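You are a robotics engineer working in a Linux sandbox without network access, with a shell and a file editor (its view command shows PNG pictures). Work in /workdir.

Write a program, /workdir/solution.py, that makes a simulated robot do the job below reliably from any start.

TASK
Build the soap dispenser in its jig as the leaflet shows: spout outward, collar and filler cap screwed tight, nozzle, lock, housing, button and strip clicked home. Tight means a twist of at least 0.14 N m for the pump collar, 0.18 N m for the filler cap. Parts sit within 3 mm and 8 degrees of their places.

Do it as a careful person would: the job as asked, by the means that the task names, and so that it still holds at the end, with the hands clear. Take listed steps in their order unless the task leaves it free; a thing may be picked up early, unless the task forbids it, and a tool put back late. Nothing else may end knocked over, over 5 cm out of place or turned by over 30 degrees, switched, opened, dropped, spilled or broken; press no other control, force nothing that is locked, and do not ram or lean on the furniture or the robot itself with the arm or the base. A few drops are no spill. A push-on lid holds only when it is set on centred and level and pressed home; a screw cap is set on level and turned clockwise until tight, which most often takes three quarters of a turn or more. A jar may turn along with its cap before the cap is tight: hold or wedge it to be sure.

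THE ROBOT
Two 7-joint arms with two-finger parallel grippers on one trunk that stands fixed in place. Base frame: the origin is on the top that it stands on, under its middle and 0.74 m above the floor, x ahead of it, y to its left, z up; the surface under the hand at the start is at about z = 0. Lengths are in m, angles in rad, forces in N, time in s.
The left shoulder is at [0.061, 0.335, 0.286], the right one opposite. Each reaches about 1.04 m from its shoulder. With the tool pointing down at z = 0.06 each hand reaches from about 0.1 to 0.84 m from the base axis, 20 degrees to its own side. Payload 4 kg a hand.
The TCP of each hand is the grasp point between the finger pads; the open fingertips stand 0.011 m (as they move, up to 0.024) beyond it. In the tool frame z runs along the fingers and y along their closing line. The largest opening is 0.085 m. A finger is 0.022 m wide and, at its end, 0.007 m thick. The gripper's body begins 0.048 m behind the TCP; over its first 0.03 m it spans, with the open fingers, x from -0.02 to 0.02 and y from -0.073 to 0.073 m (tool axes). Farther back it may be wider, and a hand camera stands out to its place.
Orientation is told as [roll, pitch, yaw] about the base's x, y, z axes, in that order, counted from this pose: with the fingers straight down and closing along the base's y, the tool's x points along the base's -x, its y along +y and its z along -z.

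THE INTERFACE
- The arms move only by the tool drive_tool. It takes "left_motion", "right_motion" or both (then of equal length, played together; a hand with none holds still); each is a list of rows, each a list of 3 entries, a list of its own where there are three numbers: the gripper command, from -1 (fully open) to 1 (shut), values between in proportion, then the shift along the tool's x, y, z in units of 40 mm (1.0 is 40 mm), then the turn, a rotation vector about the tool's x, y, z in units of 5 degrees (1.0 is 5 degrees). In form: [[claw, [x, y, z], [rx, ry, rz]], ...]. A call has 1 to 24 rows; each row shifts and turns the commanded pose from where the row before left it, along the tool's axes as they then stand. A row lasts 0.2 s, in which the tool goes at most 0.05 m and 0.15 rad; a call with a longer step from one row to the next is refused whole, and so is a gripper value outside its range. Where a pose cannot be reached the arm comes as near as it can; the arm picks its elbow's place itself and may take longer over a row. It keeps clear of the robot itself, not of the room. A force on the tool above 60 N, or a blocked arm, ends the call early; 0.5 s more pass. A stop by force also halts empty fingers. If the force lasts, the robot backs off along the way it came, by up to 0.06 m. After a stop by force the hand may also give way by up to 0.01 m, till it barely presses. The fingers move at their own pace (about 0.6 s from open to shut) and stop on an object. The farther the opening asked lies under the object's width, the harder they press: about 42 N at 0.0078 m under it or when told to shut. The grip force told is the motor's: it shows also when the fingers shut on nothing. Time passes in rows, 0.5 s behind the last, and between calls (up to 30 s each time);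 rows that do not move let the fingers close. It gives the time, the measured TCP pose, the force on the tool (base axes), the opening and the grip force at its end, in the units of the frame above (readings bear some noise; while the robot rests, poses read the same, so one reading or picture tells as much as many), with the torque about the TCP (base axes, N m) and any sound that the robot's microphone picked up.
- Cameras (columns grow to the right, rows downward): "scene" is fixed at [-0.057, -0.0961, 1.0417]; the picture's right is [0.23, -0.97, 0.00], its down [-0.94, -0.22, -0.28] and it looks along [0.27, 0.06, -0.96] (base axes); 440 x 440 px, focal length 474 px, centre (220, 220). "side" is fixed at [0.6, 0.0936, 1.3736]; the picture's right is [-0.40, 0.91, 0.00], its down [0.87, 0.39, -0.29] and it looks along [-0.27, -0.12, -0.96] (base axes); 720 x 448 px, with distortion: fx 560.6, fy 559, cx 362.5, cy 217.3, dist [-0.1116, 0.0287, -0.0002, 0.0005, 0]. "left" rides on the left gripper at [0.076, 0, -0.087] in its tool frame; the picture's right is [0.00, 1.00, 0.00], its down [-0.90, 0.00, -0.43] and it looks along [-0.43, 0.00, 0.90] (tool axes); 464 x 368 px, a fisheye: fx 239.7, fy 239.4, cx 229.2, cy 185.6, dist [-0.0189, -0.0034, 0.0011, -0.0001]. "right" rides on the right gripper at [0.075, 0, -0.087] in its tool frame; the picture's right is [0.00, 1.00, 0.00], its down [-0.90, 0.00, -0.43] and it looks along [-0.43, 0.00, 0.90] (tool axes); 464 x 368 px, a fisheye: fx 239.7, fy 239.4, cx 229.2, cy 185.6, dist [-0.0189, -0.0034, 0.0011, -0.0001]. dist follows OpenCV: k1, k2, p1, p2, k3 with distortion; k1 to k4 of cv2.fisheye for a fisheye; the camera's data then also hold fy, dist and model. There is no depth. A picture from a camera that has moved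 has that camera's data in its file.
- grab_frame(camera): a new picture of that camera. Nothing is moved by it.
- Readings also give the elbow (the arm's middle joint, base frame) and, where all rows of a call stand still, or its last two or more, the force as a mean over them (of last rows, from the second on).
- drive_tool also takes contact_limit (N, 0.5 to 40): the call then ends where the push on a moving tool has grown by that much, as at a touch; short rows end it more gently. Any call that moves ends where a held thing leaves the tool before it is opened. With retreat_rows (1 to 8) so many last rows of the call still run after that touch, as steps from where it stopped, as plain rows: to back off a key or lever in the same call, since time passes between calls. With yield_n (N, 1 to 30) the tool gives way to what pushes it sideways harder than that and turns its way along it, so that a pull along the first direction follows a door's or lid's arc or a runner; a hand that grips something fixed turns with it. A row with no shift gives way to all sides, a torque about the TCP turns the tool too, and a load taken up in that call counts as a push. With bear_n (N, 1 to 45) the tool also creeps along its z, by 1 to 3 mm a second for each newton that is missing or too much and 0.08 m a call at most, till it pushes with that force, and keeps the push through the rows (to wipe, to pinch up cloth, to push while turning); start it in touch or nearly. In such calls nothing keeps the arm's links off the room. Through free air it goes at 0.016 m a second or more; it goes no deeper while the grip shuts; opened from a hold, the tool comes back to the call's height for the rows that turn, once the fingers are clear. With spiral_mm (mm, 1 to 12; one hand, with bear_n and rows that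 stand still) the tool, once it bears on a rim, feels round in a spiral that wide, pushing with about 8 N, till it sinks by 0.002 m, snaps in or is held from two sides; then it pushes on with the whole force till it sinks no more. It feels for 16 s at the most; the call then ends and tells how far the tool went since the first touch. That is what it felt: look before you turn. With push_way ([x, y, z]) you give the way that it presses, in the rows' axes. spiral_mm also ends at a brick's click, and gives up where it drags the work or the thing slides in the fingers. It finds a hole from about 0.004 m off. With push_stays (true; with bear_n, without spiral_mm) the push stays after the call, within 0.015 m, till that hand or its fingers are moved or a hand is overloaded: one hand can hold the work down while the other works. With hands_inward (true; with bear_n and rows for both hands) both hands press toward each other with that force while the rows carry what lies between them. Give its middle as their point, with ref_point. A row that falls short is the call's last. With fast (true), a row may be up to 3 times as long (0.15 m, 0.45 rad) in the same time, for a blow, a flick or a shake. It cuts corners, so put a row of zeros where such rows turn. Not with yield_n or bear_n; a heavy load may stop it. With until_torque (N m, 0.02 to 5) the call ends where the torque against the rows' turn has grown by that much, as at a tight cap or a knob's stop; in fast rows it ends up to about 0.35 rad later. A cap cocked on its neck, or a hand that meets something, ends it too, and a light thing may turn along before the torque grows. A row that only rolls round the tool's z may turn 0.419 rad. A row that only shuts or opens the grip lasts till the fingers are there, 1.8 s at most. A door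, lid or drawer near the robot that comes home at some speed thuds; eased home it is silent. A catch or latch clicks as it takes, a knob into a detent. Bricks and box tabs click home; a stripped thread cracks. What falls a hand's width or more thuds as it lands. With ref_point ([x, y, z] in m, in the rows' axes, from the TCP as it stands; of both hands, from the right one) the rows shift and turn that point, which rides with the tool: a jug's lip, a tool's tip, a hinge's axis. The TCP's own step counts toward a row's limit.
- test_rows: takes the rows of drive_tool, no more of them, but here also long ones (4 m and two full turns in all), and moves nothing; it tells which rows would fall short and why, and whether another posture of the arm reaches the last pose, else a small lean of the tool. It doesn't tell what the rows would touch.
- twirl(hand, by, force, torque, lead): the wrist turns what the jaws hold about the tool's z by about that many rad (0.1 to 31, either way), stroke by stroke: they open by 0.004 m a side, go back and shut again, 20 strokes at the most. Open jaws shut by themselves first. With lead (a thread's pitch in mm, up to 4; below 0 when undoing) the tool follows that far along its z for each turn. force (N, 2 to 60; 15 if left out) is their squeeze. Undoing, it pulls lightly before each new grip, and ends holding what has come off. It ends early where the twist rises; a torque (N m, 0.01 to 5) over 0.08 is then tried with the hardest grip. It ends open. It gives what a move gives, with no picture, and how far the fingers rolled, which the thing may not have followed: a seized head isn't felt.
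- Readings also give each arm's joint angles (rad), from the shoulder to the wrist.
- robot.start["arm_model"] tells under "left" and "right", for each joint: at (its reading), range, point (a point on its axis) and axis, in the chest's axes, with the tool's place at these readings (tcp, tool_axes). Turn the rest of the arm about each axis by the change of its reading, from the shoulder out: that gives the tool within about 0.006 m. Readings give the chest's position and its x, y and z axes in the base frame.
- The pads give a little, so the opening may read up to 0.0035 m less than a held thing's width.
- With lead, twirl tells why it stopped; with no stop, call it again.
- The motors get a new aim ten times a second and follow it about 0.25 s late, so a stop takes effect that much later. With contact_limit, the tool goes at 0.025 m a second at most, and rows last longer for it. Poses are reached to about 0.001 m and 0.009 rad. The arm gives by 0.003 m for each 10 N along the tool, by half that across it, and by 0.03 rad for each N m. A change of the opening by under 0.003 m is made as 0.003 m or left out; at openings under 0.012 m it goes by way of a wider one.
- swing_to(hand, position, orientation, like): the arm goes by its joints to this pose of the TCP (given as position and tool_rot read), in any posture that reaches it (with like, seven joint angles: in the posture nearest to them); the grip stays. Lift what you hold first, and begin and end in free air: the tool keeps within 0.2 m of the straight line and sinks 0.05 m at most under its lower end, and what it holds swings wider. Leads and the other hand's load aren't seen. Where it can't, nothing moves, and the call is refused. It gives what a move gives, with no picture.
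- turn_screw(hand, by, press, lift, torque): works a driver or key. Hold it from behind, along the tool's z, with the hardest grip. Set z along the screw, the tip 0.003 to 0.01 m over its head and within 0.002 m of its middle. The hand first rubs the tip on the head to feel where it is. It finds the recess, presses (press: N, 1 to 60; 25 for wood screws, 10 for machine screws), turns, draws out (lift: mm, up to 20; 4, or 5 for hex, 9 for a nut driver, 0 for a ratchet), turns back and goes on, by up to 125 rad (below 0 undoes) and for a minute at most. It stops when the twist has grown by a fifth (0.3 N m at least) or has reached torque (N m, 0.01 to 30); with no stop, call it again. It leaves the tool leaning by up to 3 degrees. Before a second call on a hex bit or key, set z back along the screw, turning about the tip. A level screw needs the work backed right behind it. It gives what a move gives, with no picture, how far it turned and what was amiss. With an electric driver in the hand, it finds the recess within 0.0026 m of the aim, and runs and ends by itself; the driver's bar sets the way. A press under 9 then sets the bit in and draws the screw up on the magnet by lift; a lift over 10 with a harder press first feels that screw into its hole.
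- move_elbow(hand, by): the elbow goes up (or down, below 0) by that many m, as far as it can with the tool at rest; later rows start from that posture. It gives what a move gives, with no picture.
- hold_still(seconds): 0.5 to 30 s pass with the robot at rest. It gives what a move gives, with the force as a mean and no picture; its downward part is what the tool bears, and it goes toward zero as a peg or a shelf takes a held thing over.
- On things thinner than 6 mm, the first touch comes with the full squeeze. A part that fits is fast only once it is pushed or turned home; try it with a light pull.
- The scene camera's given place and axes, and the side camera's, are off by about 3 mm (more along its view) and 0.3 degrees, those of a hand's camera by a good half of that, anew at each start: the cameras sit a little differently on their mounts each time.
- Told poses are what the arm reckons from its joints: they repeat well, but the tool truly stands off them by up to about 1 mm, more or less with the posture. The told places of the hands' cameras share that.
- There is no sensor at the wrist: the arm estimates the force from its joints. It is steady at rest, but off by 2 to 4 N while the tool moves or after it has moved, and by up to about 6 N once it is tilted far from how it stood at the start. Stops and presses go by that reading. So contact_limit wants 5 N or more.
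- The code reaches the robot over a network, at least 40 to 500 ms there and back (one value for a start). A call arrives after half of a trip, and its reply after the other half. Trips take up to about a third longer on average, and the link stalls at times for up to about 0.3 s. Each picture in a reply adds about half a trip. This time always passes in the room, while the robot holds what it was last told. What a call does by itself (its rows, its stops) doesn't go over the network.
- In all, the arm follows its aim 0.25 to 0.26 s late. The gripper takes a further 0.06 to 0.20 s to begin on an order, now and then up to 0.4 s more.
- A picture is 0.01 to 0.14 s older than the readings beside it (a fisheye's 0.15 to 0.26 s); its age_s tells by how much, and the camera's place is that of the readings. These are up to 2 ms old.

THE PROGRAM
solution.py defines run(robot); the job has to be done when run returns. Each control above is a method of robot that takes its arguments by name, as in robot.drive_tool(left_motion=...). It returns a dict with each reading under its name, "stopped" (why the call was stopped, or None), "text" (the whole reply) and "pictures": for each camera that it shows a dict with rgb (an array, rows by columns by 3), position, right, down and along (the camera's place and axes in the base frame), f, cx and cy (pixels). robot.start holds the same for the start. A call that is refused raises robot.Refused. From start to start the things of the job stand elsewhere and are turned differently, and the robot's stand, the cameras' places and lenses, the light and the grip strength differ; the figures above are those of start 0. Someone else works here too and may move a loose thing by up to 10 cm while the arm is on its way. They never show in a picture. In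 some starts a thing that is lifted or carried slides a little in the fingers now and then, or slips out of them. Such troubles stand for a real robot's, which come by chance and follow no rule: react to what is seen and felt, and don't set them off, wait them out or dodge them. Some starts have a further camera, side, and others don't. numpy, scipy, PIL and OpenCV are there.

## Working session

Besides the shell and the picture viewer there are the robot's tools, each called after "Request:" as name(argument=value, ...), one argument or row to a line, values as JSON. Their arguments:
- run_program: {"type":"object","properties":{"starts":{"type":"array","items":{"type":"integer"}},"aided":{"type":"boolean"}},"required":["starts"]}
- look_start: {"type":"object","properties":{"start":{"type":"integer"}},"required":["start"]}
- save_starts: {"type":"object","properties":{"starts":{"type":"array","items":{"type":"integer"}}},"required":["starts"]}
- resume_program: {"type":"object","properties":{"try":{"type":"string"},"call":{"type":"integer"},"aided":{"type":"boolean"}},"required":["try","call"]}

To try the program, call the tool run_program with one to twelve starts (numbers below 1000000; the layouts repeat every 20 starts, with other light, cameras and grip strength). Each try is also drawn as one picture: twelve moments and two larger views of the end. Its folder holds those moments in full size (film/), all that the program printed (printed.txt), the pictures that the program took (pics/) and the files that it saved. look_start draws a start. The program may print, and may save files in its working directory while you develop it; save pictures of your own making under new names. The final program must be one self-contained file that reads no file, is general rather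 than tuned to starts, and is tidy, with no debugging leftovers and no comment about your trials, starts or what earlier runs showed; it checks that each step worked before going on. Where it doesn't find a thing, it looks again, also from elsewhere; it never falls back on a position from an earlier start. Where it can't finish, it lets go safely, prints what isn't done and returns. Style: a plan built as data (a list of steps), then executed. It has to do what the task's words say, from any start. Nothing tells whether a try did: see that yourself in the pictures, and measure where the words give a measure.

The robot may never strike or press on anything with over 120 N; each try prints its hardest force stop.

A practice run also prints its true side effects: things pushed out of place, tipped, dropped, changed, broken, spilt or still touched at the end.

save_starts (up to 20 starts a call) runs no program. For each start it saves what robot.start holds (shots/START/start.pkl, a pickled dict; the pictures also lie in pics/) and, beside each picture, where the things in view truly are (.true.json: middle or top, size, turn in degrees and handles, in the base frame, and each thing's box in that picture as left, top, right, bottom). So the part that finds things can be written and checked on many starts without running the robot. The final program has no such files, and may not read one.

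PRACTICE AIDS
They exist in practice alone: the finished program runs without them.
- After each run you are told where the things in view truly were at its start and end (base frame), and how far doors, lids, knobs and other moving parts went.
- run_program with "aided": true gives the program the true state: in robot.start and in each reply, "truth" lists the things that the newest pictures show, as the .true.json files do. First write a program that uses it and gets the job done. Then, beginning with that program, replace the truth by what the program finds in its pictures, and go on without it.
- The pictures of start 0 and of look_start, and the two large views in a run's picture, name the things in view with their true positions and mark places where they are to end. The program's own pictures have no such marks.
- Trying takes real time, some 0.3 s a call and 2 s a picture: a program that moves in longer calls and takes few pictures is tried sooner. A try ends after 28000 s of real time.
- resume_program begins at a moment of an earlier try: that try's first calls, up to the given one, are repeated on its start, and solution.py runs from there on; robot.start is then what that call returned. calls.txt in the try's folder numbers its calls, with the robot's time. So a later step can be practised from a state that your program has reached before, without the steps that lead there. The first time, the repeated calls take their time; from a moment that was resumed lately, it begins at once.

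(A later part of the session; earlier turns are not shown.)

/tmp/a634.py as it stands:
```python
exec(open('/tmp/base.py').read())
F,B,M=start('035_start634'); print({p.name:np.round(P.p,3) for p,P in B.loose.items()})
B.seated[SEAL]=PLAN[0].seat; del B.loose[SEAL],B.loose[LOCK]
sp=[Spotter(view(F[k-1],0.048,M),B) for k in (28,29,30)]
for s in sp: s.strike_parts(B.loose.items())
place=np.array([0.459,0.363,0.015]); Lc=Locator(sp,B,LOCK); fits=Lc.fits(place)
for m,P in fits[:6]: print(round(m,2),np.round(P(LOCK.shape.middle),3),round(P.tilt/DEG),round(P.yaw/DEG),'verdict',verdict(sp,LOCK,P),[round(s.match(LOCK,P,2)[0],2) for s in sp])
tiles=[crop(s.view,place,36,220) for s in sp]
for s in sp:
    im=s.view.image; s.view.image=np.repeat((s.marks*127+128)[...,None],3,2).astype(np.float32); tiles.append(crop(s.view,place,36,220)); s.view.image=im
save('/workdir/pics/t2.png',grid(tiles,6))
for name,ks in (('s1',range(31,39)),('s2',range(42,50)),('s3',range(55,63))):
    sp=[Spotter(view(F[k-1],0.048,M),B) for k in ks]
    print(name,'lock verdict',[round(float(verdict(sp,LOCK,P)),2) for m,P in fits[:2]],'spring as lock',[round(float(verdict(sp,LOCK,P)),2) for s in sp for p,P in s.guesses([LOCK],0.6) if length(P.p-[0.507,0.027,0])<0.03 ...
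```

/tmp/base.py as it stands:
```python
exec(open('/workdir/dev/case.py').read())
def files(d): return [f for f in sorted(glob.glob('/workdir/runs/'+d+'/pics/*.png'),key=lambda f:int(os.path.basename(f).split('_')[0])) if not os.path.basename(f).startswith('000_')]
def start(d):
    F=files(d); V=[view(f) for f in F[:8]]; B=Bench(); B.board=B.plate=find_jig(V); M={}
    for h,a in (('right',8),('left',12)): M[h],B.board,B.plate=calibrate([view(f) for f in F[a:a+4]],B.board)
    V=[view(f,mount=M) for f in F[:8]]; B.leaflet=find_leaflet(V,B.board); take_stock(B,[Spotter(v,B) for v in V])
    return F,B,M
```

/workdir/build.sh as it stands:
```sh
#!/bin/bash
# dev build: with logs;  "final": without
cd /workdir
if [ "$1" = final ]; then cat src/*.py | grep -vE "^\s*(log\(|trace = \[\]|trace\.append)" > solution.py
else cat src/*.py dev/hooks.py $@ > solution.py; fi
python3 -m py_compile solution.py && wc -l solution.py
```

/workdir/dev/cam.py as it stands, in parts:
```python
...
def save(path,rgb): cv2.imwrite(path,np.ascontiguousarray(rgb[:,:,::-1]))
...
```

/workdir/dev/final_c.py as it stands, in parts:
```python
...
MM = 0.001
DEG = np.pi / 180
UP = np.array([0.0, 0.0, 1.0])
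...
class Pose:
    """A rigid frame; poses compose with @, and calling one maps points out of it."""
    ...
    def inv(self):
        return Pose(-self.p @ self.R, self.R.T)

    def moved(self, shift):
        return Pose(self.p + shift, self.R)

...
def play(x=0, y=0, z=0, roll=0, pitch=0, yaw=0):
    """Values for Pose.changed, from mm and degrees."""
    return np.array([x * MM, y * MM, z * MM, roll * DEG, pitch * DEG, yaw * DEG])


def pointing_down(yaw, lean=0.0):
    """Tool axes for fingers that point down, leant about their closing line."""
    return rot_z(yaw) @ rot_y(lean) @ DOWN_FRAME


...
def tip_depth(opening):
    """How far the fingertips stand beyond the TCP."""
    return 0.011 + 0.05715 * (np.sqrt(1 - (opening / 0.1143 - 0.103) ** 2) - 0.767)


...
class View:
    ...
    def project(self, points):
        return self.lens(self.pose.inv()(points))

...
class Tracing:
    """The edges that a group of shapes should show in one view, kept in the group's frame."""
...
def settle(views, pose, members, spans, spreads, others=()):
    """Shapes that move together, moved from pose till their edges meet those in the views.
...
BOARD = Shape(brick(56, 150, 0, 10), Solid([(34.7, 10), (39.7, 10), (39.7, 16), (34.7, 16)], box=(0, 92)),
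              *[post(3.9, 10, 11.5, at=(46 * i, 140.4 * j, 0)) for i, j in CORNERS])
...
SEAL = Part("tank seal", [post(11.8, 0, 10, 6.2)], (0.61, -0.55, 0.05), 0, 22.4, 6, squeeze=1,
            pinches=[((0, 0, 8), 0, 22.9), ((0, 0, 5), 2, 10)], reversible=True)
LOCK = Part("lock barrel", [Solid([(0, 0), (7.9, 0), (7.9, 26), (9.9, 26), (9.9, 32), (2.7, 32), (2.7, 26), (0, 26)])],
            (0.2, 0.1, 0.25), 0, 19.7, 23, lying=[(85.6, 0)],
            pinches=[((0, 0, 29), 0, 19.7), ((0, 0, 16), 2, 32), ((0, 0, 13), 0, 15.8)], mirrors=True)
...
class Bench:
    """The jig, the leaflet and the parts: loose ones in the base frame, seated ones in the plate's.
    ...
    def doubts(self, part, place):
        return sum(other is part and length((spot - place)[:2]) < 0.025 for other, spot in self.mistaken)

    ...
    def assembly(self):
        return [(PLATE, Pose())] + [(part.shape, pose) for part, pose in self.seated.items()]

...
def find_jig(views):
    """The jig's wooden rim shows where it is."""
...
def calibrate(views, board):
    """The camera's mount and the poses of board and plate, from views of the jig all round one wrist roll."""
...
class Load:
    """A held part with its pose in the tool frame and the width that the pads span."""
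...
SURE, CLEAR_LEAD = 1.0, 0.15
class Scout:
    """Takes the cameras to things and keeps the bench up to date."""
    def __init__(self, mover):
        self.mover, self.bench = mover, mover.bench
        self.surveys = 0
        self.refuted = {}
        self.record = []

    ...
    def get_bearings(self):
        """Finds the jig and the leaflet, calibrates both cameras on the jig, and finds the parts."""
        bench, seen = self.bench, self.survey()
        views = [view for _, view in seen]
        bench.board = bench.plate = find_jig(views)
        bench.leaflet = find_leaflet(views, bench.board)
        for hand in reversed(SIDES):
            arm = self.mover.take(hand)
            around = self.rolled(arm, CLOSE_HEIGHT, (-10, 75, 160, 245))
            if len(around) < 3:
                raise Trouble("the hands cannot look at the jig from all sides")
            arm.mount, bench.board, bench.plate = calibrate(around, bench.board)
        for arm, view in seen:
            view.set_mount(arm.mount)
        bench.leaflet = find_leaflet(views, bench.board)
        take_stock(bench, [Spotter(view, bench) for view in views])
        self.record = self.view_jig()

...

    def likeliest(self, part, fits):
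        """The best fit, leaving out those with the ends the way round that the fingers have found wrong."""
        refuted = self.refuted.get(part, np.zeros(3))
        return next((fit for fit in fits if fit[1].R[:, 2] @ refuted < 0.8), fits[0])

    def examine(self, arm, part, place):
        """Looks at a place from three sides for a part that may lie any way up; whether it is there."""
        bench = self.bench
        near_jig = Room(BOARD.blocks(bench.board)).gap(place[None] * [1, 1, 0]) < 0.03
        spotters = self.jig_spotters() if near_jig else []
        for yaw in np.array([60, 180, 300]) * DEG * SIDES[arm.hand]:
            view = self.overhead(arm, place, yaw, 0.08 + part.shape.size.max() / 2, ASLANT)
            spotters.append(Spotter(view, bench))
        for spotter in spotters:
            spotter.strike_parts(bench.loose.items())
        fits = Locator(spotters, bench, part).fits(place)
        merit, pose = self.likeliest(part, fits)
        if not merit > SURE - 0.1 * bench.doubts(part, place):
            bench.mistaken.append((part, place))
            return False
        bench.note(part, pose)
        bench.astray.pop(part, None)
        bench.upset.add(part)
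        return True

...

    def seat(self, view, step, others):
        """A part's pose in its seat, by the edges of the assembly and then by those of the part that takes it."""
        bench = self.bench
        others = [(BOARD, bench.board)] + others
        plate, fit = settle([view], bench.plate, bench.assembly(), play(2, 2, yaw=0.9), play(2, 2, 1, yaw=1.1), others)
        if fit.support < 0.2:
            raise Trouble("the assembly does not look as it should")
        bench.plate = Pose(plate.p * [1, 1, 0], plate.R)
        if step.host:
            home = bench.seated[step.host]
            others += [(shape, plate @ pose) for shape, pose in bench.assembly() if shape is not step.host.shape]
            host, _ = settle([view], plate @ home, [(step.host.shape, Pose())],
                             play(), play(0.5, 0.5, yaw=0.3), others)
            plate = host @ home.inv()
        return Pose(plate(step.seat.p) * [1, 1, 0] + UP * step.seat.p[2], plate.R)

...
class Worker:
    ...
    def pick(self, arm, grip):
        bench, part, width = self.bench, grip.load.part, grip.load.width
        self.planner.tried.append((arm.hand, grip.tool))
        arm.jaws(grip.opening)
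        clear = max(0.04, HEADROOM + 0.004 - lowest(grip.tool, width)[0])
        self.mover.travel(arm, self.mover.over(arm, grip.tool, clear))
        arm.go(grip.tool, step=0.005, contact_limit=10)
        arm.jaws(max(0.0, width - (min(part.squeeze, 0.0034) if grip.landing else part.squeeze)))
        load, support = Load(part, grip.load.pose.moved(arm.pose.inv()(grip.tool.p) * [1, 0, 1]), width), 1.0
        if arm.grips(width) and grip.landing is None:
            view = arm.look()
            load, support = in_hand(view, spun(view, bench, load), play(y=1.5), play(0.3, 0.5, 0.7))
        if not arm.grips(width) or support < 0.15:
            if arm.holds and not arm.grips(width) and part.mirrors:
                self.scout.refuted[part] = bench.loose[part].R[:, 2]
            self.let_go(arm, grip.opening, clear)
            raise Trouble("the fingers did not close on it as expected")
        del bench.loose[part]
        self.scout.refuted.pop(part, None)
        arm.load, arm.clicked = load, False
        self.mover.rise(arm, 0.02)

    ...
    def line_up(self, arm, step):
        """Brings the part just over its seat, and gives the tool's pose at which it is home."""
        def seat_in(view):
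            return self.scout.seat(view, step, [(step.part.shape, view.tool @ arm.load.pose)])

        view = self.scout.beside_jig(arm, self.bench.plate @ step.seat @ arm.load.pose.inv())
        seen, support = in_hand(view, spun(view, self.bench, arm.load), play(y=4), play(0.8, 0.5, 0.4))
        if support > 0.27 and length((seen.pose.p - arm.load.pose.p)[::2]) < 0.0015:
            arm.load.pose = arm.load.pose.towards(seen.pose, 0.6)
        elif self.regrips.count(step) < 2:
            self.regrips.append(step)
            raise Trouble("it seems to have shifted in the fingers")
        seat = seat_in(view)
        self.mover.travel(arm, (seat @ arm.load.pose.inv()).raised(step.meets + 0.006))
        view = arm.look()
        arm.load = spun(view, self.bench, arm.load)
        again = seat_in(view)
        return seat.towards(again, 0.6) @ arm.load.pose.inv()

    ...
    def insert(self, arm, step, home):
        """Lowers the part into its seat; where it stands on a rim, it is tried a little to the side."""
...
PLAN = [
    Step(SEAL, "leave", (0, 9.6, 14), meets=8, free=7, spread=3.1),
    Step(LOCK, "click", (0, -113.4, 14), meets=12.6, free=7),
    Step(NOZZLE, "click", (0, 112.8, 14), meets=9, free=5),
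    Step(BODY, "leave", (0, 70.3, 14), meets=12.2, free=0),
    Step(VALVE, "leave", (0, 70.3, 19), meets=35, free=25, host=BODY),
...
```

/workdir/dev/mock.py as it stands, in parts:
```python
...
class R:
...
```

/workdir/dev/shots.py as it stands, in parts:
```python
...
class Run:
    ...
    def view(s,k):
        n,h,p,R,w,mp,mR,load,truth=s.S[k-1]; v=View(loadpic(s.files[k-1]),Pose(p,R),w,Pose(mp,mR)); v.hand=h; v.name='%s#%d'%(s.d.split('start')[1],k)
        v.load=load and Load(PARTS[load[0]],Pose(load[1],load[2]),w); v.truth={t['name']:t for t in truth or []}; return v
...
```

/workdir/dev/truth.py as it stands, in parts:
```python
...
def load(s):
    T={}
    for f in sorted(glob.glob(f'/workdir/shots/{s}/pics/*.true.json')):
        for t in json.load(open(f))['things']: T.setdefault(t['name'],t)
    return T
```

```bash
cd /workdir; export OMP_NUM_THREADS=1 OPENBLAS_NUM_THREADS=1; cat dev/case.py; cat > /tmp/b626.py <<'E'
exec(open('/tmp/base.py').read())
F,B,M=start('035_start626'); print('plate',B.plate.p*1000,B.plate.yaw/DEG,'board',B.board.p*1000,{h:(m.p*1000) for h,m in M.items()})
def log(*a): print(*a)
class Mv: bench=B
sc=Scout(Mv()); tiles=[]
hold=Pose(UP*(SEAL.tip+tip_depth(SEAL.width)),pointing_down(np.pi/2))
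for k in (23,24):
    v=view(F[k-1],SEAL.width,M)
    s=sc.seat(v,PLAN[0],[(SEAL.shape,v.tool@hold.inv())]); print(k,'    seat',np.round(s.p*1000,1),'plate',np.round(B.plate.p*1000,1),B.plate.yaw/DEG, 'tool',np.round(v.tool.p*1000,1))
B.seated[SEAL]=PLAN[0].seat; del B.loose[SEAL],B.loose[LOCK]
for k in (49,50,76,77,82,83,88,89,94,95):
    v=view(F[k-1],0.0197,M)
    hold=Pose(UP*(LOCK.tip+tip_depth(LOCK.width)),pointing_down(np.pi/2)); load=Load(LOCK,hold.inv(),LOCK.width)
    P=v.tool@load.pose
    s=sc.seat(v,PLAN[1],[(LOCK.shape,P)]); print(k,'    seat',np.round(s.p*1000,1),'plate',np.round(B.plate.p*1000,1),B.plate.yaw/DEG,'tool',np.round(v.tool.p*1000,1),'lock',np.round(P.p*1000,1))
E
timeout 280 python3 /tmp/b626.py; sed -n '370,392p;628,650p' runs/035_start626/calls.txt | cut -c1-260
```

```text
exec(open('/workdir/dev/shots.py').read())
import time,sys
class FakeArm:
    def __init__(s,h): s.aim=PARK[h]
class FakeRig: arms={h:FakeArm(h) for h in SIDES}
def cases(d):
    f='/workdir/runs/'+d+'/benches.pkl'
    return pickle.load(open(f,'rb')) if os.path.exists(f) else []
def bench_of(c):
    B=Bench(); B.board=Pose(*c['board']); B.plate=Pose(*c['plate']); B.leaflet=c['leaflet'] and Pose(*c['leaflet'])
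    B.loose={PARTS[n]:Pose(*P) for n,P in c['loose'].items()}
    B.seated={st.part:st.seat for st in PLAN if st.part.name in c['seated']}
    return B
def spotters_of(r,c,B):
    V=[r.view(k) for k in c['views']]; nj=len(V)-3
    sp=[Spotter(v,B,r.view(c['record'][i]) if i<nj else None) for i,v in enumerate(V)]
    for s in sp: s.strike_parts(B.loose.items())
    return sp
def truth_of(sp,name):
    return next((s.view.truth[name] for s in sp[::-1] if name in s.view.truth),None)
def seat_of(B,part): return B.plate@next(st.seat for st in PLAN if st.part is part)
def describe(g):
    return g and '%s %s %s lean %.0f w %.1f'%(g.load.part.name,g.hand,'direct' if g.landing is None else 'land tilt %.0f'%((g.landing@g.load.pose).tilt/DEG),180-g.tool.tilt/DEG,g.load.width/MM)
def locate(sp,B,part,place): return Locator(sp,B,part).fits(place)
def tidied(part,P): return part.tidied(P)
plate [265.89 -18.97   0.  ] -0.12898823466851767 board [265.91 -18.75   0.  ] {'right': array([-1.05,  0.71, -0.6 ]), 'left': array([-0.15,  1.02, -2.12])}
   plate [ 0.19 -2.24 -0.01] -0.03789449772746048 sup 0.6348783597054047 997
23     seat [266.1 -11.6  14. ] plate [266.1 -21.2  -0. ] -0.03789449772746048 tool [358.1 -46.4  66.2]
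   plate [ 0.43 -0.35  0.07] -0.06765640820649789 sup 0.6398098807207842 1012
24     seat [266.5 -12.   14. ] plate [266.5 -21.6   0. ] -0.06765640820649789 tool [266.6  -8.6  59.3]
   plate [-0.88 -2.17  0.21] 0.2268801656693518 sup 0.5216412489770403 464
49     seat [ 266.1 -137.1   14. ] plate [265.6 -23.7   0. ] 0.2268801656693518 tool [354.9 -94.2  80.1] lock [354.9 -94.3  32.9]
   plate [ 2.32 -1.02 -0.97] -0.5610573220016475 sup 0.40552408170115367 255
50     seat [ 266.8 -138.1   14. ] plate [267.9 -24.7  -0. ] -0.5610573220016475 tool [ 265.7 -135.6   80.4] lock [ 265.7 -135.7   33.2]
   plate [-0.85 -0.57  0.17] -0.20157774755592014 sup 0.4347228484870044 551
76     seat [ 266.7 -138.7   14. ] plate [267.1 -25.3   0. ] -0.20157774755592014 tool [ 354.6 -176.9   79.6] lock [ 354.7 -176.9   32.4]
   plate [ 0.34 -1.19  0.12] -0.1495226635868732 sup 0.45843537169600906 874
77     seat [ 267.1 -139.9   14. ] plate [267.4 -26.5   0. ] -0.1495226635868732 tool [ 266.8 -139.    80. ] lock [ 266.7 -139.    32.8]
   plate [ 0.09 -1.38  0.58] -0.16437995485618953 sup 0.4176409915028422 589
82     seat [ 267.2 -141.3   14. ] plate [267.5 -27.9   0. ] -0.16437995485618953 tool [ 355.1 -180.1   79.7] lock [ 355.  -180.2   32.5]
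   plate [-0.13  0.14  0.18] -0.12702594040762913 sup 0.46628862233229856 861
83     seat [ 267.1 -141.1   14. ] plate [267.4 -27.7   0. ] -0.12702594040762913 tool [ 266.7 -141.3   79.5] lock [ 266.7 -141.4   32.3]
   plate [0.22 0.2  1.12] -0.11732396855830711 sup 0.42852512685899585 569
88     seat [ 267.4 -140.9   14. ] plate [267.6 -27.5   0. ] -0.11732396855830711 tool [ 355.3 -183.7   79.8] lock [ 355.3 -183.6   32.7]
   plate [-0.38 -0.29  0.36] -0.13836967724813387 sup 0.4524755551780155 875
89     seat [ 267.  -141.2   14. ] plate [267.2 -27.8   0. ] -0.13836967724813387 tool [ 266.9 -140.7   79.8] lock [ 266.9 -140.6   32.6]
   plate [-1.16  1.87  1.01] 0.4837283809369946 sup 0.5138090456653549 472
94     seat [ 267.  -139.4   14. ] plate [266.1 -26.    0. ] 0.4837283809369946 tool [ 355.3 -102.1   79.9] lock [ 355.2 -102.1   32.7]
   plate [ 1.52  2.04 -0.78] -0.3329930122938483 sup 0.4184360029218074 159
95     seat [ 266.9 -137.3   14. ] plate [267.6 -23.9  -0. ] -0.3329930122938483 tool [ 266.7 -143.8   79.6] lock [ 266.5 -143.9   32.4]
370 712.8 s drive_tool
371 715.1 s drive_tool
372 716.1 s drive_tool
373 717.1 s hold_still
374 717.2 s grab_frame
375 718.2 s drive_tool
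376 718.4 s test_rows
377 719.3 s drive_tool
378 722.3 s drive_tool
379 723.3 s drive_tool
380 724.3 s hold_still
381 724.4 s grab_frame
382 724.5 s test_rows
383 725.3 s drive_tool
384 726.6 s drive_tool
385 727.4 s drive_tool
386 728.4 s hold_still
387 728.5 s grab_frame
388 729.5 s drive_tool
389 730.8 s drive_tool
390 732.0 s drive_tool
391 733.3 s drive_tool
392 734.7 s drive_tool
628 1209.1 s grab_frame
629 1210.3 s drive_tool
630 1210.5 s test_rows
631 1211.3 s drive_tool
632 1212.6 s drive_tool
633 1213.4 s drive_tool
634 1214.4 s hold_still
635 1214.5 s grab_frame
636 1214.7 s test_rows
637 1215.4 s drive_tool
638 1216.8 s drive_tool
639 1217.5 s drive_tool
640 1218.5 s hold_still
641 1218.6 s grab_frame
642 1219.4 s drive_tool
643 1220.8 s drive_tool
644 1221.9 s drive_tool
645 1223.2 s drive_tool
646 1224.6 s drive_tool
647 1225.7 s drive_tool
648 1226.7 s drive_tool
649 1228.0 s drive_tool
650 1229.2 s drive_tool
```

```bash
cd /workdir; ls runs/035_start626 runs/035_start626/film | head -40; cat src/f_parts.py | sed -n 1,121p; grep -rn "plate" runs/035_start626/*.txt | head; ls runs/035_start626/pics | head -8; ls shots | head -30
```

```text
runs/035_start626:
calls.txt
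film
film.png
pics
printed.txt
solution.py

runs/035_start626/film:
00_0s.png
01_91s.png
02_174s.png
03_336s.png
04_652s.png
05_890s.png
06_1228s.png
07_1513s.png
08_2082s.png
09_2864s.png
10_3178s.png
11_3530s.png


# ---------------------------------------------------------------- the workplace and the kit, in mm

ROBOT = Shape(post(53, 0, 85), brick(96, 32, 75, 130, (-24, 0, 0)), brick(111, 30, 100, 1200, (-89, 0, 0)),
              *[post(50, 0, 340, at=(60, 330 * side, 0)) for side in SIDES.values()])
BOARD = Shape(brick(56, 150, 0, 10), Solid([(34.7, 10), (39.7, 10), (39.7, 16), (34.7, 16)], box=(0, 92)),
              *[post(3.9, 10, 11.5, at=(46 * i, 140.4 * j, 0)) for i, j in CORNERS])
PLATE = Shape(brick(33, 125, 10, 14),
              Solid([(25.5, 14), (29.7, 14), (29.7, 37.4), (27.9, 37.4), (25.5, 33)], (0, -32.35, 0), (0, 37.6)),
              brick(25.5, 3, 14, 24, (0, -77, 0)),
              Solid([(17.4, 14), (26, 14), (26, 19.8), (23.2, 26.2), (19.25, 26.2), (17.4, 21.8)],
                    (0, 70.3, 0), (0, 0)),
              Solid([(8.1, 14), (11.4, 14), (11.4, 26.6), (8.9, 26.6), (8.1, 24.5)], (0, -113.4, 0)),
              Solid([(0, 14), (3.8, 14), (3.8, 21.5), (3.1, 23), (0, 23)], (0, 112.8, 0)),
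              Solid([(0, 14), (5.6, 14), (5.6, 21), (5.0, 22), (0, 22)], (0, 9.6, 0)))
PLATE_TOP = 0.014
LEAFLET_FACE = brick(149, 210, -3, 0, (74.5, 0, 134.5), rot_y(-60 * DEG))
LEAFLET = Shape(LEAFLET_FACE, brick(96.5, 210, 0, 4, (96.5, 0, 0)), brick(50, 210, 0, 150, (143, 0, 0)))
SURROUNDINGS = [upright_block((0.375, 1), (-2, 2), (0, 2)), upright_block((-1, 1), (0.61, 1), (0, 2)),
                upright_block((0.15, 1), (-1, -0.42), (0, 0.28))]
MAT = upright_block((-2, 2), (-2, 2), (-1, 0))
OWN_SIDE = (-0.37, 0.6)


class Part:
    """A part, in a frame on its underside whose x is the line on which the fingers close on it.

    tone: its colour as View.tone tells it; ways: how many ways round it fits, 0 if it is round;
    width: what the pads span; tip: the fingertips' height on it; squeeze: how much less the jaws are told;
    lying: how else it may be laid out, as (tilt, spin); pinches: how it is taken to be moved, the best way first,
    as (middle, axis, width); rights: the tilt from which it rocks back onto its foot;
    reversible: it fits either way up; spins: the pads do not set its turn, which matters; mirrors: it is shiny.
    """

    def __init__(self, name, solids, tone, ways, width, tip, squeeze=10, lying=(), pinches=(),
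                 rights=20, reversible=False, spins=False, mirrors=False):
        self.name, self.shape, self.tone = name, Shape(*solids), np.array(tone)
        self.ways, self.width, self.tip, self.squeeze = ways, width * MM, tip * MM, squeeze * MM
        self.turns = [Pose(R=rot_z(a)) for a in np.linspace(0, 2 * np.pi, ways or 24, endpoint=False)]
        self.pinches = [(np.array(middle) * MM, axis, span * MM)
                        for middle, axis, span in pinches or [((0, 0, tip + 4), 0, width)]]
        self.rights, self.reversible, self.spins, self.mirrors = rights * DEG, reversible, spins, mirrors
        self.rests = [self.resting(tilt * DEG, spin * DEG) for tilt, spin in [(0, 0), *lying]]

    def outline(self, pose):
        """The points that span what shows of the part; on its side, a shiny one mirrors the mat at its flanks."""
        return self.shape.points * ([0.8, 0.8, 1] if self.mirrors and abs(pose.R[2, 2]) < 0.7 else 1)

    def resting(self, tilt, spin):
        pose = Pose(R=rot_x(tilt) @ rot_z(spin))
        return pose.moved(-np.r_[pose(self.shape.middle)[:2], pose(self.shape.points)[:, 2].min()])

    @cached_property
    def sides(self):
        """The different rests into which the part can fall."""
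        found = []
        for up in -self.shape.undersides:
            rest = self.resting(np.arccos(np.clip(up[2], -1, 1)), np.arctan2(*up[:2]) * (self.ways > 0))
            if not (self.reversible and up[2] < -0.9) and all((rest @ turn).R[2] @ other.R[2] < 0.985
                                                              for turn, other in product(self.turns, found)):
                found.append(rest)
        return found

    def tidied(self, pose):
        """The same pose, but a round part has its x level and a reversible one its top up."""
        up = pose.R[:, 2] * (-1 if self.reversible and pose.tilt > np.pi / 2 + 0.01 else 1)
        tilt, yaw = np.arccos(np.clip(up[2], -1, 1)), np.arctan2(up[0], -up[1])
        axes = pose.R if self.ways else rot_z(yaw) @ rot_x(tilt)
        return Pose(pose(self.shape.middle), axes) @ Pose(-self.shape.middle)

    def dropped(self, pose):
        """Where the part comes to rest when it is let go on the mat."""
        down = -UP if pose.tilt < self.rights else min(self.shape.undersides, key=lambda way: way @ pose.R[2])
        axis = np.cross(UP, pose.R @ down)
        rest = self.tidied(Pose(R=rot_about(unit(axis) * np.arctan2(length(axis), -down @ pose.R[2])) @ pose.R))
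        return rest.moved(np.r_[(pose(self.shape.middle) - rest(self.shape.middle))[:2],
                                -rest(self.shape.points)[:, 2].min()])


SEAL = Part("tank seal", [post(11.8, 0, 10, 6.2)], (0.61, -0.55, 0.05), 0, 22.4, 6, squeeze=1,
            pinches=[((0, 0, 8), 0, 22.9), ((0, 0, 5), 2, 10)], reversible=True)
LOCK = Part("lock barrel", [Solid([(0, 0), (7.9, 0), (7.9, 26), (9.9, 26), (9.9, 32), (2.7, 32), (2.7, 26), (0, 26)])],
            (0.2, 0.1, 0.25), 0, 19.7, 23, lying=[(85.6, 0)],
            pinches=[((0, 0, 29), 0, 19.7), ((0, 0, 16), 2, 32), ((0, 0, 13), 0, 15.8)], mirrors=True)
NOZZLE = Part("soap nozzle", [Solid([(4, 0), (7.4, 0), (7.4, 25), (0, 25), (0, 10), (4, 10)]),
                              post(3.6, 0, 19, at=(0, 0, 19), turn=rot_x(-np.pi / 2))],
              (0.18, 0.13, -0.5), 1, 14.8, 12, lying=[(90, 101), (90, -101)],
              pinches=[((0, 5.8, 19), 1, 26.4), ((0, 0, 12.5), 2, 25), ((0, 0, 16), 0, 14.8), ((0, 0, 5), 0, 14.8)],
              spins=True)
BODY = Part("pump body", [brick(17.1, 17.1, 0, 27), post(12.4, 27, 39.5, 8.8)], (0.24, 0.09, 0.5), 4, 33.9, 16,
            pinches=[((0, 0, 18), 0, 33.9), ((0, 0, 35), 0, 24.8), ((0, 0, 8), 0, 33.9),
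                     ((0, 0, 19.8), 2, 39.5)])
VALVE = Part("check valve", [Solid([(0, 0), (8.4, 0), (8.4, 3), (4.1, 3), (4.1, 19.5), (0, 19.5)])],
             (1.1, 0.0, -0.2), 0, 8.1, 15, rights=38,
             pinches=[((0, 0, 10), 0, 8.1), ((0, 0, 16), 0, 8.1), ((0, 0, 1.5), 0, 16.8), ((0, 0, 9.7), 2, 20)])
SPRING = Part("pump spring", [post(8, 0, 21, 6.2)], (0.2, 0.1, 0.0), 0, 15.9, 15, squeeze=2,
              pinches=[((0, 0, 15), 0, 15.9), ((0, 0, 10.5), 2, 21)], reversible=True)
PISTON = Part("blue piston", [Solid([(0, 0), (8.4, 0), (8.4, 9.5), (4, 9.5), (4, 38), (0, 38)])],
              (-0.27, 0.53, -0.15), 0, 8.1, 26,
              pinches=[((0, 0, 23), 0, 8.1), ((0, 0, 6), 0, 16.8), ((0, 0, 32), 0, 8.1), ((0, 0, 19), 2, 38.5)])
COLLAR = Part("pump collar", [Solid([(13, 0), (16.9, 0), (16.9, 14), (4.5, 14), (4.5, 12), (13, 12)])],
              (0.23, 0.11, 0.7), 0, 33.4, 3, pinches=[((0, 0, 7), 0, 33.4), ((0, 0, 7), 2, 14)])
HOUSING = Part("pump housing", [Solid([(26, 0), (29, 0), (29, 48), (0, 48), (0, 45), (26, 45)], box=(0, 0)),
                                post(5.8, 44.9, 48.1)], (0.2, 0.16, -0.5), 4, 58, 33,
               pinches=[((0, 0, 26), 0, 58), ((0, 0, 37), 0, 58), ((0, 0, 14), 0, 58), ((0, 0, 24), 2, 48)])
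BUTTON = Part("push button", [Solid([(4.3, 0), (22, 0), (22, 13.5), (20.6, 15), (0, 15), (0, 10), (4.3, 10)])],
              (0.21, 0.14, 0.3), 0, 43.5, 3, pinches=[((0, 0, 7), 0, 43.5), ((0, 0, 7.5), 2, 15)])
TANK = Part("soap tank", [brick(25.1, 62.7, 0, 39.5), post(13.5, 39.5, 55.5, 9.3, at=(0, -41.5, 0)),
                          post(2.6, 39.5, 44.5), post(2.6, 39.5, 44.5, at=(0, 45.3, 0))],
            (0.25, 0.11, 0.8), 1, 49.9, 24,
            pinches=[*[((0, y, 24), 0, 49.9) for y in (0, 25, -25)], ((0, -41.5, 51), 1, 27),
                     ((10, 22, 20), 2, 39.5), ((-10, 22, 20), 2, 39.5)])
STRIP = Part("front strip", [brick(14, 36, 0, 11), brick(11.3, 33.3, 10.8, 11.1)], (0.2, 0.15, 0.05), 2, 28.1, 3,
             pinches=[((0, 0, 6), 0, 28.1), ((0, 0, 6), 1, 72), ((0, 22, 6), 0, 28.1), ((0, 0, 5.5), 2, 11)])
SIEVE = Part("filler sieve", [Solid([(0, 0), (8.7, 0), (8.7, 14), (12.5, 14), (12.5, 21), (7.7, 21), (7, 3), (0, 3)])],
             (-0.33, -0.25, 0.05), 0, 24.6, 16,
             pinches=[((0, 0, 17.5), 0, 24.6), ((0, 0, 7), 0, 17.4), ((0, 0, 10.5), 2, 21.5)])
CAP = Part("filler cap", [Solid([(14.5, 0), (18.1, 0), (18.1, 18), (0, 18), (0, 15), (14.5, 15)])],
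           (0.49, 0.28, 0.67), 0, 35.7, 6, pinches=[((0, 0, 9), 0, 35.7), ((0, 0, 9), 2, 18)])
KIT = [SEAL, LOCK, NOZZLE, BODY, VALVE, SPRING, PISTON, COLLAR, HOUSING, BUTTON, TANK, STRIP, SIEVE, CAP]
000_left.json
000_left.png
000_right.json
000_right.png
000_scene.json
000_scene.png
000_side.json
000_side.png
0
1
10
11
12
13
14
15
16
17
18
19
2
3
4
5
6
7
8
9
```

```bash
cd /workdir; export OMP_NUM_THREADS=1 OPENBLAS_NUM_THREADS=1; cat dev/shots.py | head -80; cat > /tmp/c626.py <<'E'
exec(open('/tmp/base.py').read())
F,B,M=start('035_start626'); cal=B.plate
tiles=[]
def both(v,others,tag):
    b,fb=settle([v],B.board,[(BOARD,Pose())],play(4,4,yaw=0.9),play(2,2,1,yaw=1.1),others+[(s,cal@p) for s,p in B.assembly()])
    out=[]
    for dy in (0,-2,-4,-6,-8,2):
        p,f=settle([v],cal.moved([0,dy*MM,0]),B.assembly(),play(2,2,yaw=0.9),play(2,2,1,yaw=1.1),[(BOARD,B.board)]+others)
        out.append('%.1f,%.1f(%.2f)'%(*((p.p-cal.p)[:2]*1000),f.support))
    print(tag,'board',np.round((b.p-B.board.p)*1000,1),round(fb.support,2),fb.count,'| plate',' '.join(out))
    T=Tracing(v,cal,B.assembly(),[(BOARD,B.board)]+others); pix=list(v.project(cal(T.points)))
    T=Tracing(v,B.board,[(BOARD,Pose())],others+[(s,cal@p) for s,p in B.assembly()]); pix+=list(v.project(B.board(T.points)))
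    im=cv2.resize(np.uint8(v.image),None,fx=2,fy=2,interpolation=cv2.INTER_CUBIC)
    for q in pix: cv2.circle(im,tuple(np.round(q*2+0.5).astype(int).tolist()),0,(255,0,0),-1)
    tiles.append(im)
hold=Pose(UP*(SEAL.tip+tip_depth(SEAL.width)),pointing_down(np.pi/2))
for k in (17,18):
    both(view(F[k-1],0.085,M),[],k)
for k in (23,24):
    v=view(F[k-1],SEAL.width,M); both(v,[(SEAL.shape,v.tool@hold.inv())],k)
B.seated[SEAL]=PLAN[0].seat
for k in (25,26):
    both(view(F[k-1],0.085,M),[],k)
for k in (49,50,76,77,82,83,88,89,94,95):
    v=view(F[k-1],0.0197,M)
    hold=Pose(UP*(LOCK.tip+tip_depth(LOCK.width)),pointing_down(np.pi/2))
    both(v,[(LOCK.shape,v.tool@hold.inv())],k)
Image.fromarray(np.vstack([np.hstack(tiles[2:4]),np.hstack([tiles[6],tiles[9]])])).save('/workdir/pics/t1.png')
E
timeout 280 python3 /tmp/c626.py
```

```text
exec(open('/workdir/dev/vis.py').read())
import pickle,re
PARTS={p.name:p for p in KIT}
def log(*a): pass
def error(*a): return ''
class Run:
    def __init__(s,d):
        s.d=d if d.startswith('/') else '/workdir/runs/'+d; s.S=pickle.load(open(s.d+'/shots.pkl','rb')); s.files=sorted(glob.glob(s.d+'/pics/*.png'),key=lambda f:int(os.path.basename(f).split('_')[0])); s.files=[f for f in s.files if not os.path.basename(f).startswith('000_')]
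        s.lines=[(int(l.split('/')[1]),l.split(' ',1)[1].strip()) for l in open(s.d+'/log.txt')]
    def view(s,k):
        n,h,p,R,w,mp,mR,load,truth=s.S[k-1]; v=View(loadpic(s.files[k-1]),Pose(p,R),w,Pose(mp,mR)); v.hand=h; v.name='%s#%d'%(s.d.split('start')[1],k)
        v.load=load and Load(PARTS[load[0]],Pose(load[1],load[2]),w); v.truth={t['name']:t for t in truth or []}; return v
    def find(s,word): return [(k,t) for k,t in s.lines if t.startswith(word)]
    def jig(s):
        t=s.find('calib')[-1][1]; return Pose(np.array([float(x) for x in re.findall(r'\[([^\]]*)\]',t)[3].split()])*MM)
def crop(v,point,r,size=200,pix=()):
    return cv2.resize(draw(v,pix,size/2/r,(v.project(point),r)),(size,size))
def show(tiles,n): save('/workdir/pics/t.png',grid(tiles,n))
17 board [ 0.7 -2.4 -0.3] 0.72 920 | plate 0.6,-2.2(0.65) 0.6,-2.2(0.65) 0.6,-2.2(0.65) 0.6,-2.2(0.65) 0.7,-5.8(0.47) 0.7,-1.4(0.56)
18 board [ 0.2 -2.7 -0.2] 0.7 936 | plate 0.3,-2.5(0.66) 0.3,-2.5(0.66) 0.3,-2.5(0.66) 0.3,-2.5(0.66) 0.3,-9.0(0.47) 0.3,3.4(0.48)
23 board [-0.3  0.  -1. ] 0.76 426 | plate 0.2,-2.2(0.63) 0.2,-2.2(0.63) 0.2,-2.2(0.63) 0.3,-4.1(0.49) 0.3,-8.2(0.42) 0.2,1.3(0.47)
24 board [ 0.7 -2.2 -0.6] 0.72 610 | plate 0.6,-2.6(0.64) 0.6,-2.6(0.64) 0.6,-2.6(0.64) 0.6,-4.6(0.40) 0.6,-8.8(0.33) 0.7,-0.4(0.46)
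25 board [ 0.4 -2.5 -0.3] 0.72 920 | plate 0.9,-2.1(0.65) 0.9,-2.1(0.65) 0.9,-2.1(0.65) 0.9,-2.1(0.65) 1.1,-5.6(0.45) 0.9,-1.9(0.63)
26 board [ 0.3 -2.4 -0.2] 0.7 934 | plate 1.0,-1.9(0.67) 1.0,-1.9(0.67) 1.0,-1.9(0.67) 0.9,-7.8(0.48) 0.9,-7.9(0.48) 1.0,4.1(0.50)
49 board [-0.2  0.1 -0.3] 0.85 422 | plate 0.2,1.1(0.71) 0.4,-3.2(0.52) 0.5,-3.2(0.52) 0.5,-7.0(0.50) 0.5,-6.9(0.50) 0.2,1.1(0.71)
50 board [ 0.6  0.2 -0.5] 0.76 302 | plate 1.4,0.5(0.59) 1.2,-1.2(0.59) 1.8,-6.8(0.39) 0.6,-7.8(0.38) 1.8,-6.7(0.39) 1.2,0.5(0.61)
76 board [ 0.4 -2.4 -1.1] 0.75 465 | plate 1.1,-1.3(0.64) 0.9,-1.3(0.67) 1.1,-1.2(0.63) 1.2,-6.4(0.42) 1.2,-6.4(0.42) 1.2,4.6(0.42)
77 board [ 1.2 -2.5 -0.6] 0.71 562 | plate 1.5,-1.5(0.64) 1.6,-1.5(0.64) 1.5,-1.5(0.63) 1.5,-7.5(0.46) 1.6,-9.9(0.45) 1.6,-1.5(0.64)
82 board [ 0.3 -2.5 -1.2] 0.77 457 | plate 1.2,-2.6(0.66) 1.0,-2.7(0.69) 1.0,-2.7(0.69) 1.2,-7.3(0.44) 1.3,-9.0(0.43) 1.6,3.3(0.44)
83 board [ 1.  -2.6 -0.5] 0.69 557 | plate 1.5,-2.6(0.66) 1.5,-2.6(0.66) 1.5,-2.6(0.66) 1.5,-4.4(0.49) 1.5,-8.8(0.47) 1.5,3.2(0.48)
88 board [ 0.3 -2.2 -1.2] 0.77 445 | plate 1.2,-2.3(0.65) 1.0,-2.4(0.68) 1.0,-2.4(0.68) 1.3,-6.7(0.42) 1.4,-8.6(0.43) 1.2,0.8(0.44)
89 board [ 0.8 -2.6 -0.3] 0.66 563 | plate 1.3,-2.8(0.63) 1.3,-2.8(0.62) 1.3,-2.8(0.62) 1.3,-2.8(0.62) 1.3,-8.9(0.45) 1.3,2.8(0.46)
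94 board [-0.   0.2 -0.4] 0.83 401 | plate 0.6,-0.2(0.73) 0.6,-0.2(0.73) -0.0,-5.3(0.53) 0.0,-5.4(0.52) 0.6,-6.0(0.48) 0.6,-0.2(0.73)
95 board [ 0.6  0.5 -0.5] 0.77 271 | plate 1.3,0.2(0.61) 1.3,0.2(0.61) 1.5,-4.9(0.41) 1.5,-4.9(0.41) 1.5,-4.9(0.41) 1.3,0.3(0.60)Traceback (most recent call last):
  File "/tmp/c626.py", line 28, in <module>
    Image.fromarray(np.vstack([np.hstack(tiles[2:4]),np.hstack([tiles[6],tiles[9]])])).save('/workdir/pics/t1.png')
    ^^^^^
NameError: name 'Image' is not defined
```

View /workdir/pics/t1.png

```text
The path /workdir/pics/t1.png does not exist. Please provide a valid path.
```

```bash
cd /workdir; export OMP_NUM_THREADS=1 OPENBLAS_NUM_THREADS=1; python3 - <<'E'
import sys; sys.path.insert(0,'/workdir/dev'); from ed import *
sub('k_scout','''        self.refuted = {}
''','''        self.refuted, self.gauged = {}, {}
''')
sub('k_scout','''calibrate(around, bench.board)
''','''calibrate(around, bench.board)
            self.gauged[hand] = bench.plate
''')
sub('k_scout','''    def seat(self, view, step, others):
        """A part's pose in its seat, by the edges of the assembly and then by those of the part that takes it."""
        bench = self.bench
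        others = [(BOARD, bench.board)] + others
        plate, fit = settle([view], bench.plate, bench.assembly(), play(2, 2, yaw=0.9), play(2, 2, 1, yaw=1.1), others)
''','''    def seat(self, arm, view, step):
        """The load's pose in its seat, by the edges of the assembly and then by those of the part that takes it.

        The arms reckon places a little differently, so the plate is also sought where this one first gauged it.
        """
        bench = self.bench
        others = [(BOARD, bench.board), (step.part.shape, view.tool @ arm.load.pose)]
        plate, fit = max((settle([view], start, bench.assembly(), play(2, 2, yaw=0.9), play(2, 2, 1, yaw=1.1), others)
                          for start in (self.gauged[arm.hand], bench.plate)), key=lambda trial: trial[1].support)
''')
sub('l_work','''        def seat_in(view):
            return self.scout.seat(view, step, [(step.part.shape, view.tool @ arm.load.pose)])

''','')
sub('l_work','seat = seat_in(view)','seat = self.scout.seat(arm, view, step)')
sub('l_work','again = seat_in(view)','again = self.scout.seat(arm, view, step)')
sub('k_scout','''        if not merit > SURE - 0.1 * bench.doubts(part, place):''','''        if not merit > SURE - 0.1 * (bench.doubts(part, place) + part.mirrors):''')
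sub('l_work','''                self.scout.refuted[part] = bench.loose[part].R[:, 2]
''','''                self.scout.refute(part)
''')
sub('k_scout','''    def likeliest(self, part, fits):''','''    def refute(self, part):
        """The fingers met another width: the ends lie the other way round or, failing that, it is another part."""
        bench, pose = self.bench, self.bench.loose[part]
        if self.refuted.pop(part, None) is None or pose(part.shape.points)[:, 2].min() > 0.005:
            self.refuted[part] = pose.R[:, 2]
        else:
            bench.mistaken += 2 * [(part, pose(part.shape.middle))]
            bench.upset.discard(part)
            del bench.loose[part]

    def likeliest(self, part, fits):''')
E
grep -n "\.seat(" src/*.py dev/mock.py; ./build.sh; 
cat > /tmp/b626.py <<'E'
exec(open('/tmp/base.py').read())
def log(*a): pass
F=files('035_start626'); V=[view(f) for f in F[:8]]; B=Bench(); B.board=B.plate=find_jig(V); M={}
class Mv: bench=B
sc=Scout(Mv())
for h,a in (('right',8),('left',12)): M[h],B.board,B.plate=calibrate([view(f) for f in F[a:a+4]],B.board); sc.gauged[h]=B.plate; print(h,B.plate.p*1000)
class A: pass
for part,st,w,ks in ((SEAL,PLAN[0],SEAL.width,(23,24)),(LOCK,PLAN[1],0.0197,(49,50,76,77,82,83,88,89,94,95))):
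  for k in ks:
    v=view(F[k-1],w,M); a=A(); a.hand=v.hand
    a.load=Load(part,Pose(UP*(part.tip+tip_depth(part.width)),pointing_down(np.pi/2)).inv(),part.width)
    s=sc.seat(a,v,st); print(k,v.hand,'seat',np.round(s.p*1000,1),'plate',np.round(B.plate.p*1000,1),round(B.plate.yaw/DEG,2))
  B.seated[SEAL]=PLAN[0].seat
E
timeout 200 python3 /tmp/b626.py & timeout 250 python3 /tmp/a634.py; wait; cat runs/035_start634/printed.txt
```

```text
src/l_work.py:198:        seat = self.scout.seat(arm, view, step)
src/l_work.py:202:        again = self.scout.seat(arm, view, step)
2433 solution.py
right [266.47 -21.38   0.  ]
left [265.89 -18.97   0.  ]
23 right seat [266.1 -11.6  14. ] plate [266.1 -21.2  -0. ] -0.04
24 right seat [266.5 -12.   14. ] plate [266.5 -21.6   0. ] -0.07
49 left seat [ 266.1 -131.3   14. ] plate [266.1 -17.9   0. ] -0.0
50 left seat [ 266.9 -131.9   14. ] plate [267.1 -18.5   0. ] -0.09
76 right seat [ 267.2 -133.6   14. ] plate [267.  -20.2   0. ] 0.08
77 right seat [ 267.2 -133.9   14. ] plate [267.4 -20.5   0. ] -0.13
82 right seat [ 267.1 -135.    14. ] plate [266.9 -21.6   0. ] 0.1
83 right seat [ 267.2 -135.    14. ] plate [267.4 -21.6   0. ] -0.1
88 right seat [ 267.  -134.7   14. ] plate [266.9 -21.3   0. ] 0.04
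89 right seat [ 267.1 -135.2   14. ] plate [267.2 -21.8   0. ] -0.06
94 left seat [ 266.3 -132.6   14. ] plate [266.5 -19.2   0. ] -0.12
95 left seat [ 266.8 -132.2   14. ] plate [267.1 -18.8   0. ] -0.16
{'tank seal': array([ 0.28, -0.14,  0.  ]), 'lock barrel': array([0.43, 0.31, 0.01]), 'soap nozzle': array([0.54, 0.45, 0.01]), 'pump body': array([ 0.2 , -0.04, -0.  ]), 'check valve': array([ 0.26,  0.03, -0.  ]), 'pump spring': array([0.51, 0.03, 0.  ]), 'blue piston': array([0.32, 0.17, 0.  ]), 'pump collar': array([0.34, 0.08, 0.  ]), 'pump housing': array([0.52, 0.34, 0.  ]), 'push button': array([0.15, 0.32, 0.  ]), 'soap tank': array([ 0.45, -0.2 , -0.  ]), 'front strip': array([ 0.29, -0.03, -0.  ]), 'filler sieve': array([0.53, 0.11, 0.  ]), 'filler cap': array([ 0.53, -0.11,  0.  ])}
0.95 [0.46 0.36 0.01] 86 -33 verdict 0.5496067197330574 [np.float64(0.48), np.float64(0.59), np.float64(0.58)]
0.77 [0.46 0.36 0.01] 86 139 verdict 0.5025378813399995 [np.float64(0.38), np.float64(0.59), np.float64(0.55)]
0.57 [0.46 0.36 0.02] 0 51 verdict 0.3053582678506827 [np.float64(0.27), np.float64(0.28), np.float64(0.36)]
0.54 [0.46 0.36 0.02] 180 12 verdict 0.29301497715308356 [np.float64(0.32), np.float64(0.31), np.float64(0.25)]
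s1 lock verdict [0.6, 0.54] spring as lock [0.67, 0.44, 0.65, 0.53]
s2 lock verdict [0.57, 0.45] spring as lock [0.63, 0.51, 0.65, 0.39]
s3 lock verdict [0.59, 0.54] spring as lock [0.65, 0.52, 0.64, 0.46]
lock barrel: the fingers did not close on it as expected
lock barrel: the fingers did not close on it as expected
lock barrel: the fingers did not close on it as expected
lock barrel: the fingers did not close on it as expected
lock barrel: the fingers did not close on it as expected
lock barrel: the fingers did not close on it as expected
lock barrel: the fingers did not close on it as expected
lock barrel: the fingers did not close on it as expected
lock barrel: the fingers did not close on it as expected
lock barrel: the fingers did not close on it as expected
lock barrel: the fingers did not close on it as expected
lock barrel: the fingers did not close on it as expected
lock barrel: the fingers did not close on it as expected
lock barrel: the fingers did not close on it as expected
lock barrel: the fingers did not close on it as expected
Not done: lock barrel, soap nozzle, pump body, check valve, pump spring, blue piston, pump collar, pump housing, push button, soap tank, front strip, filler sieve, filler cap
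```

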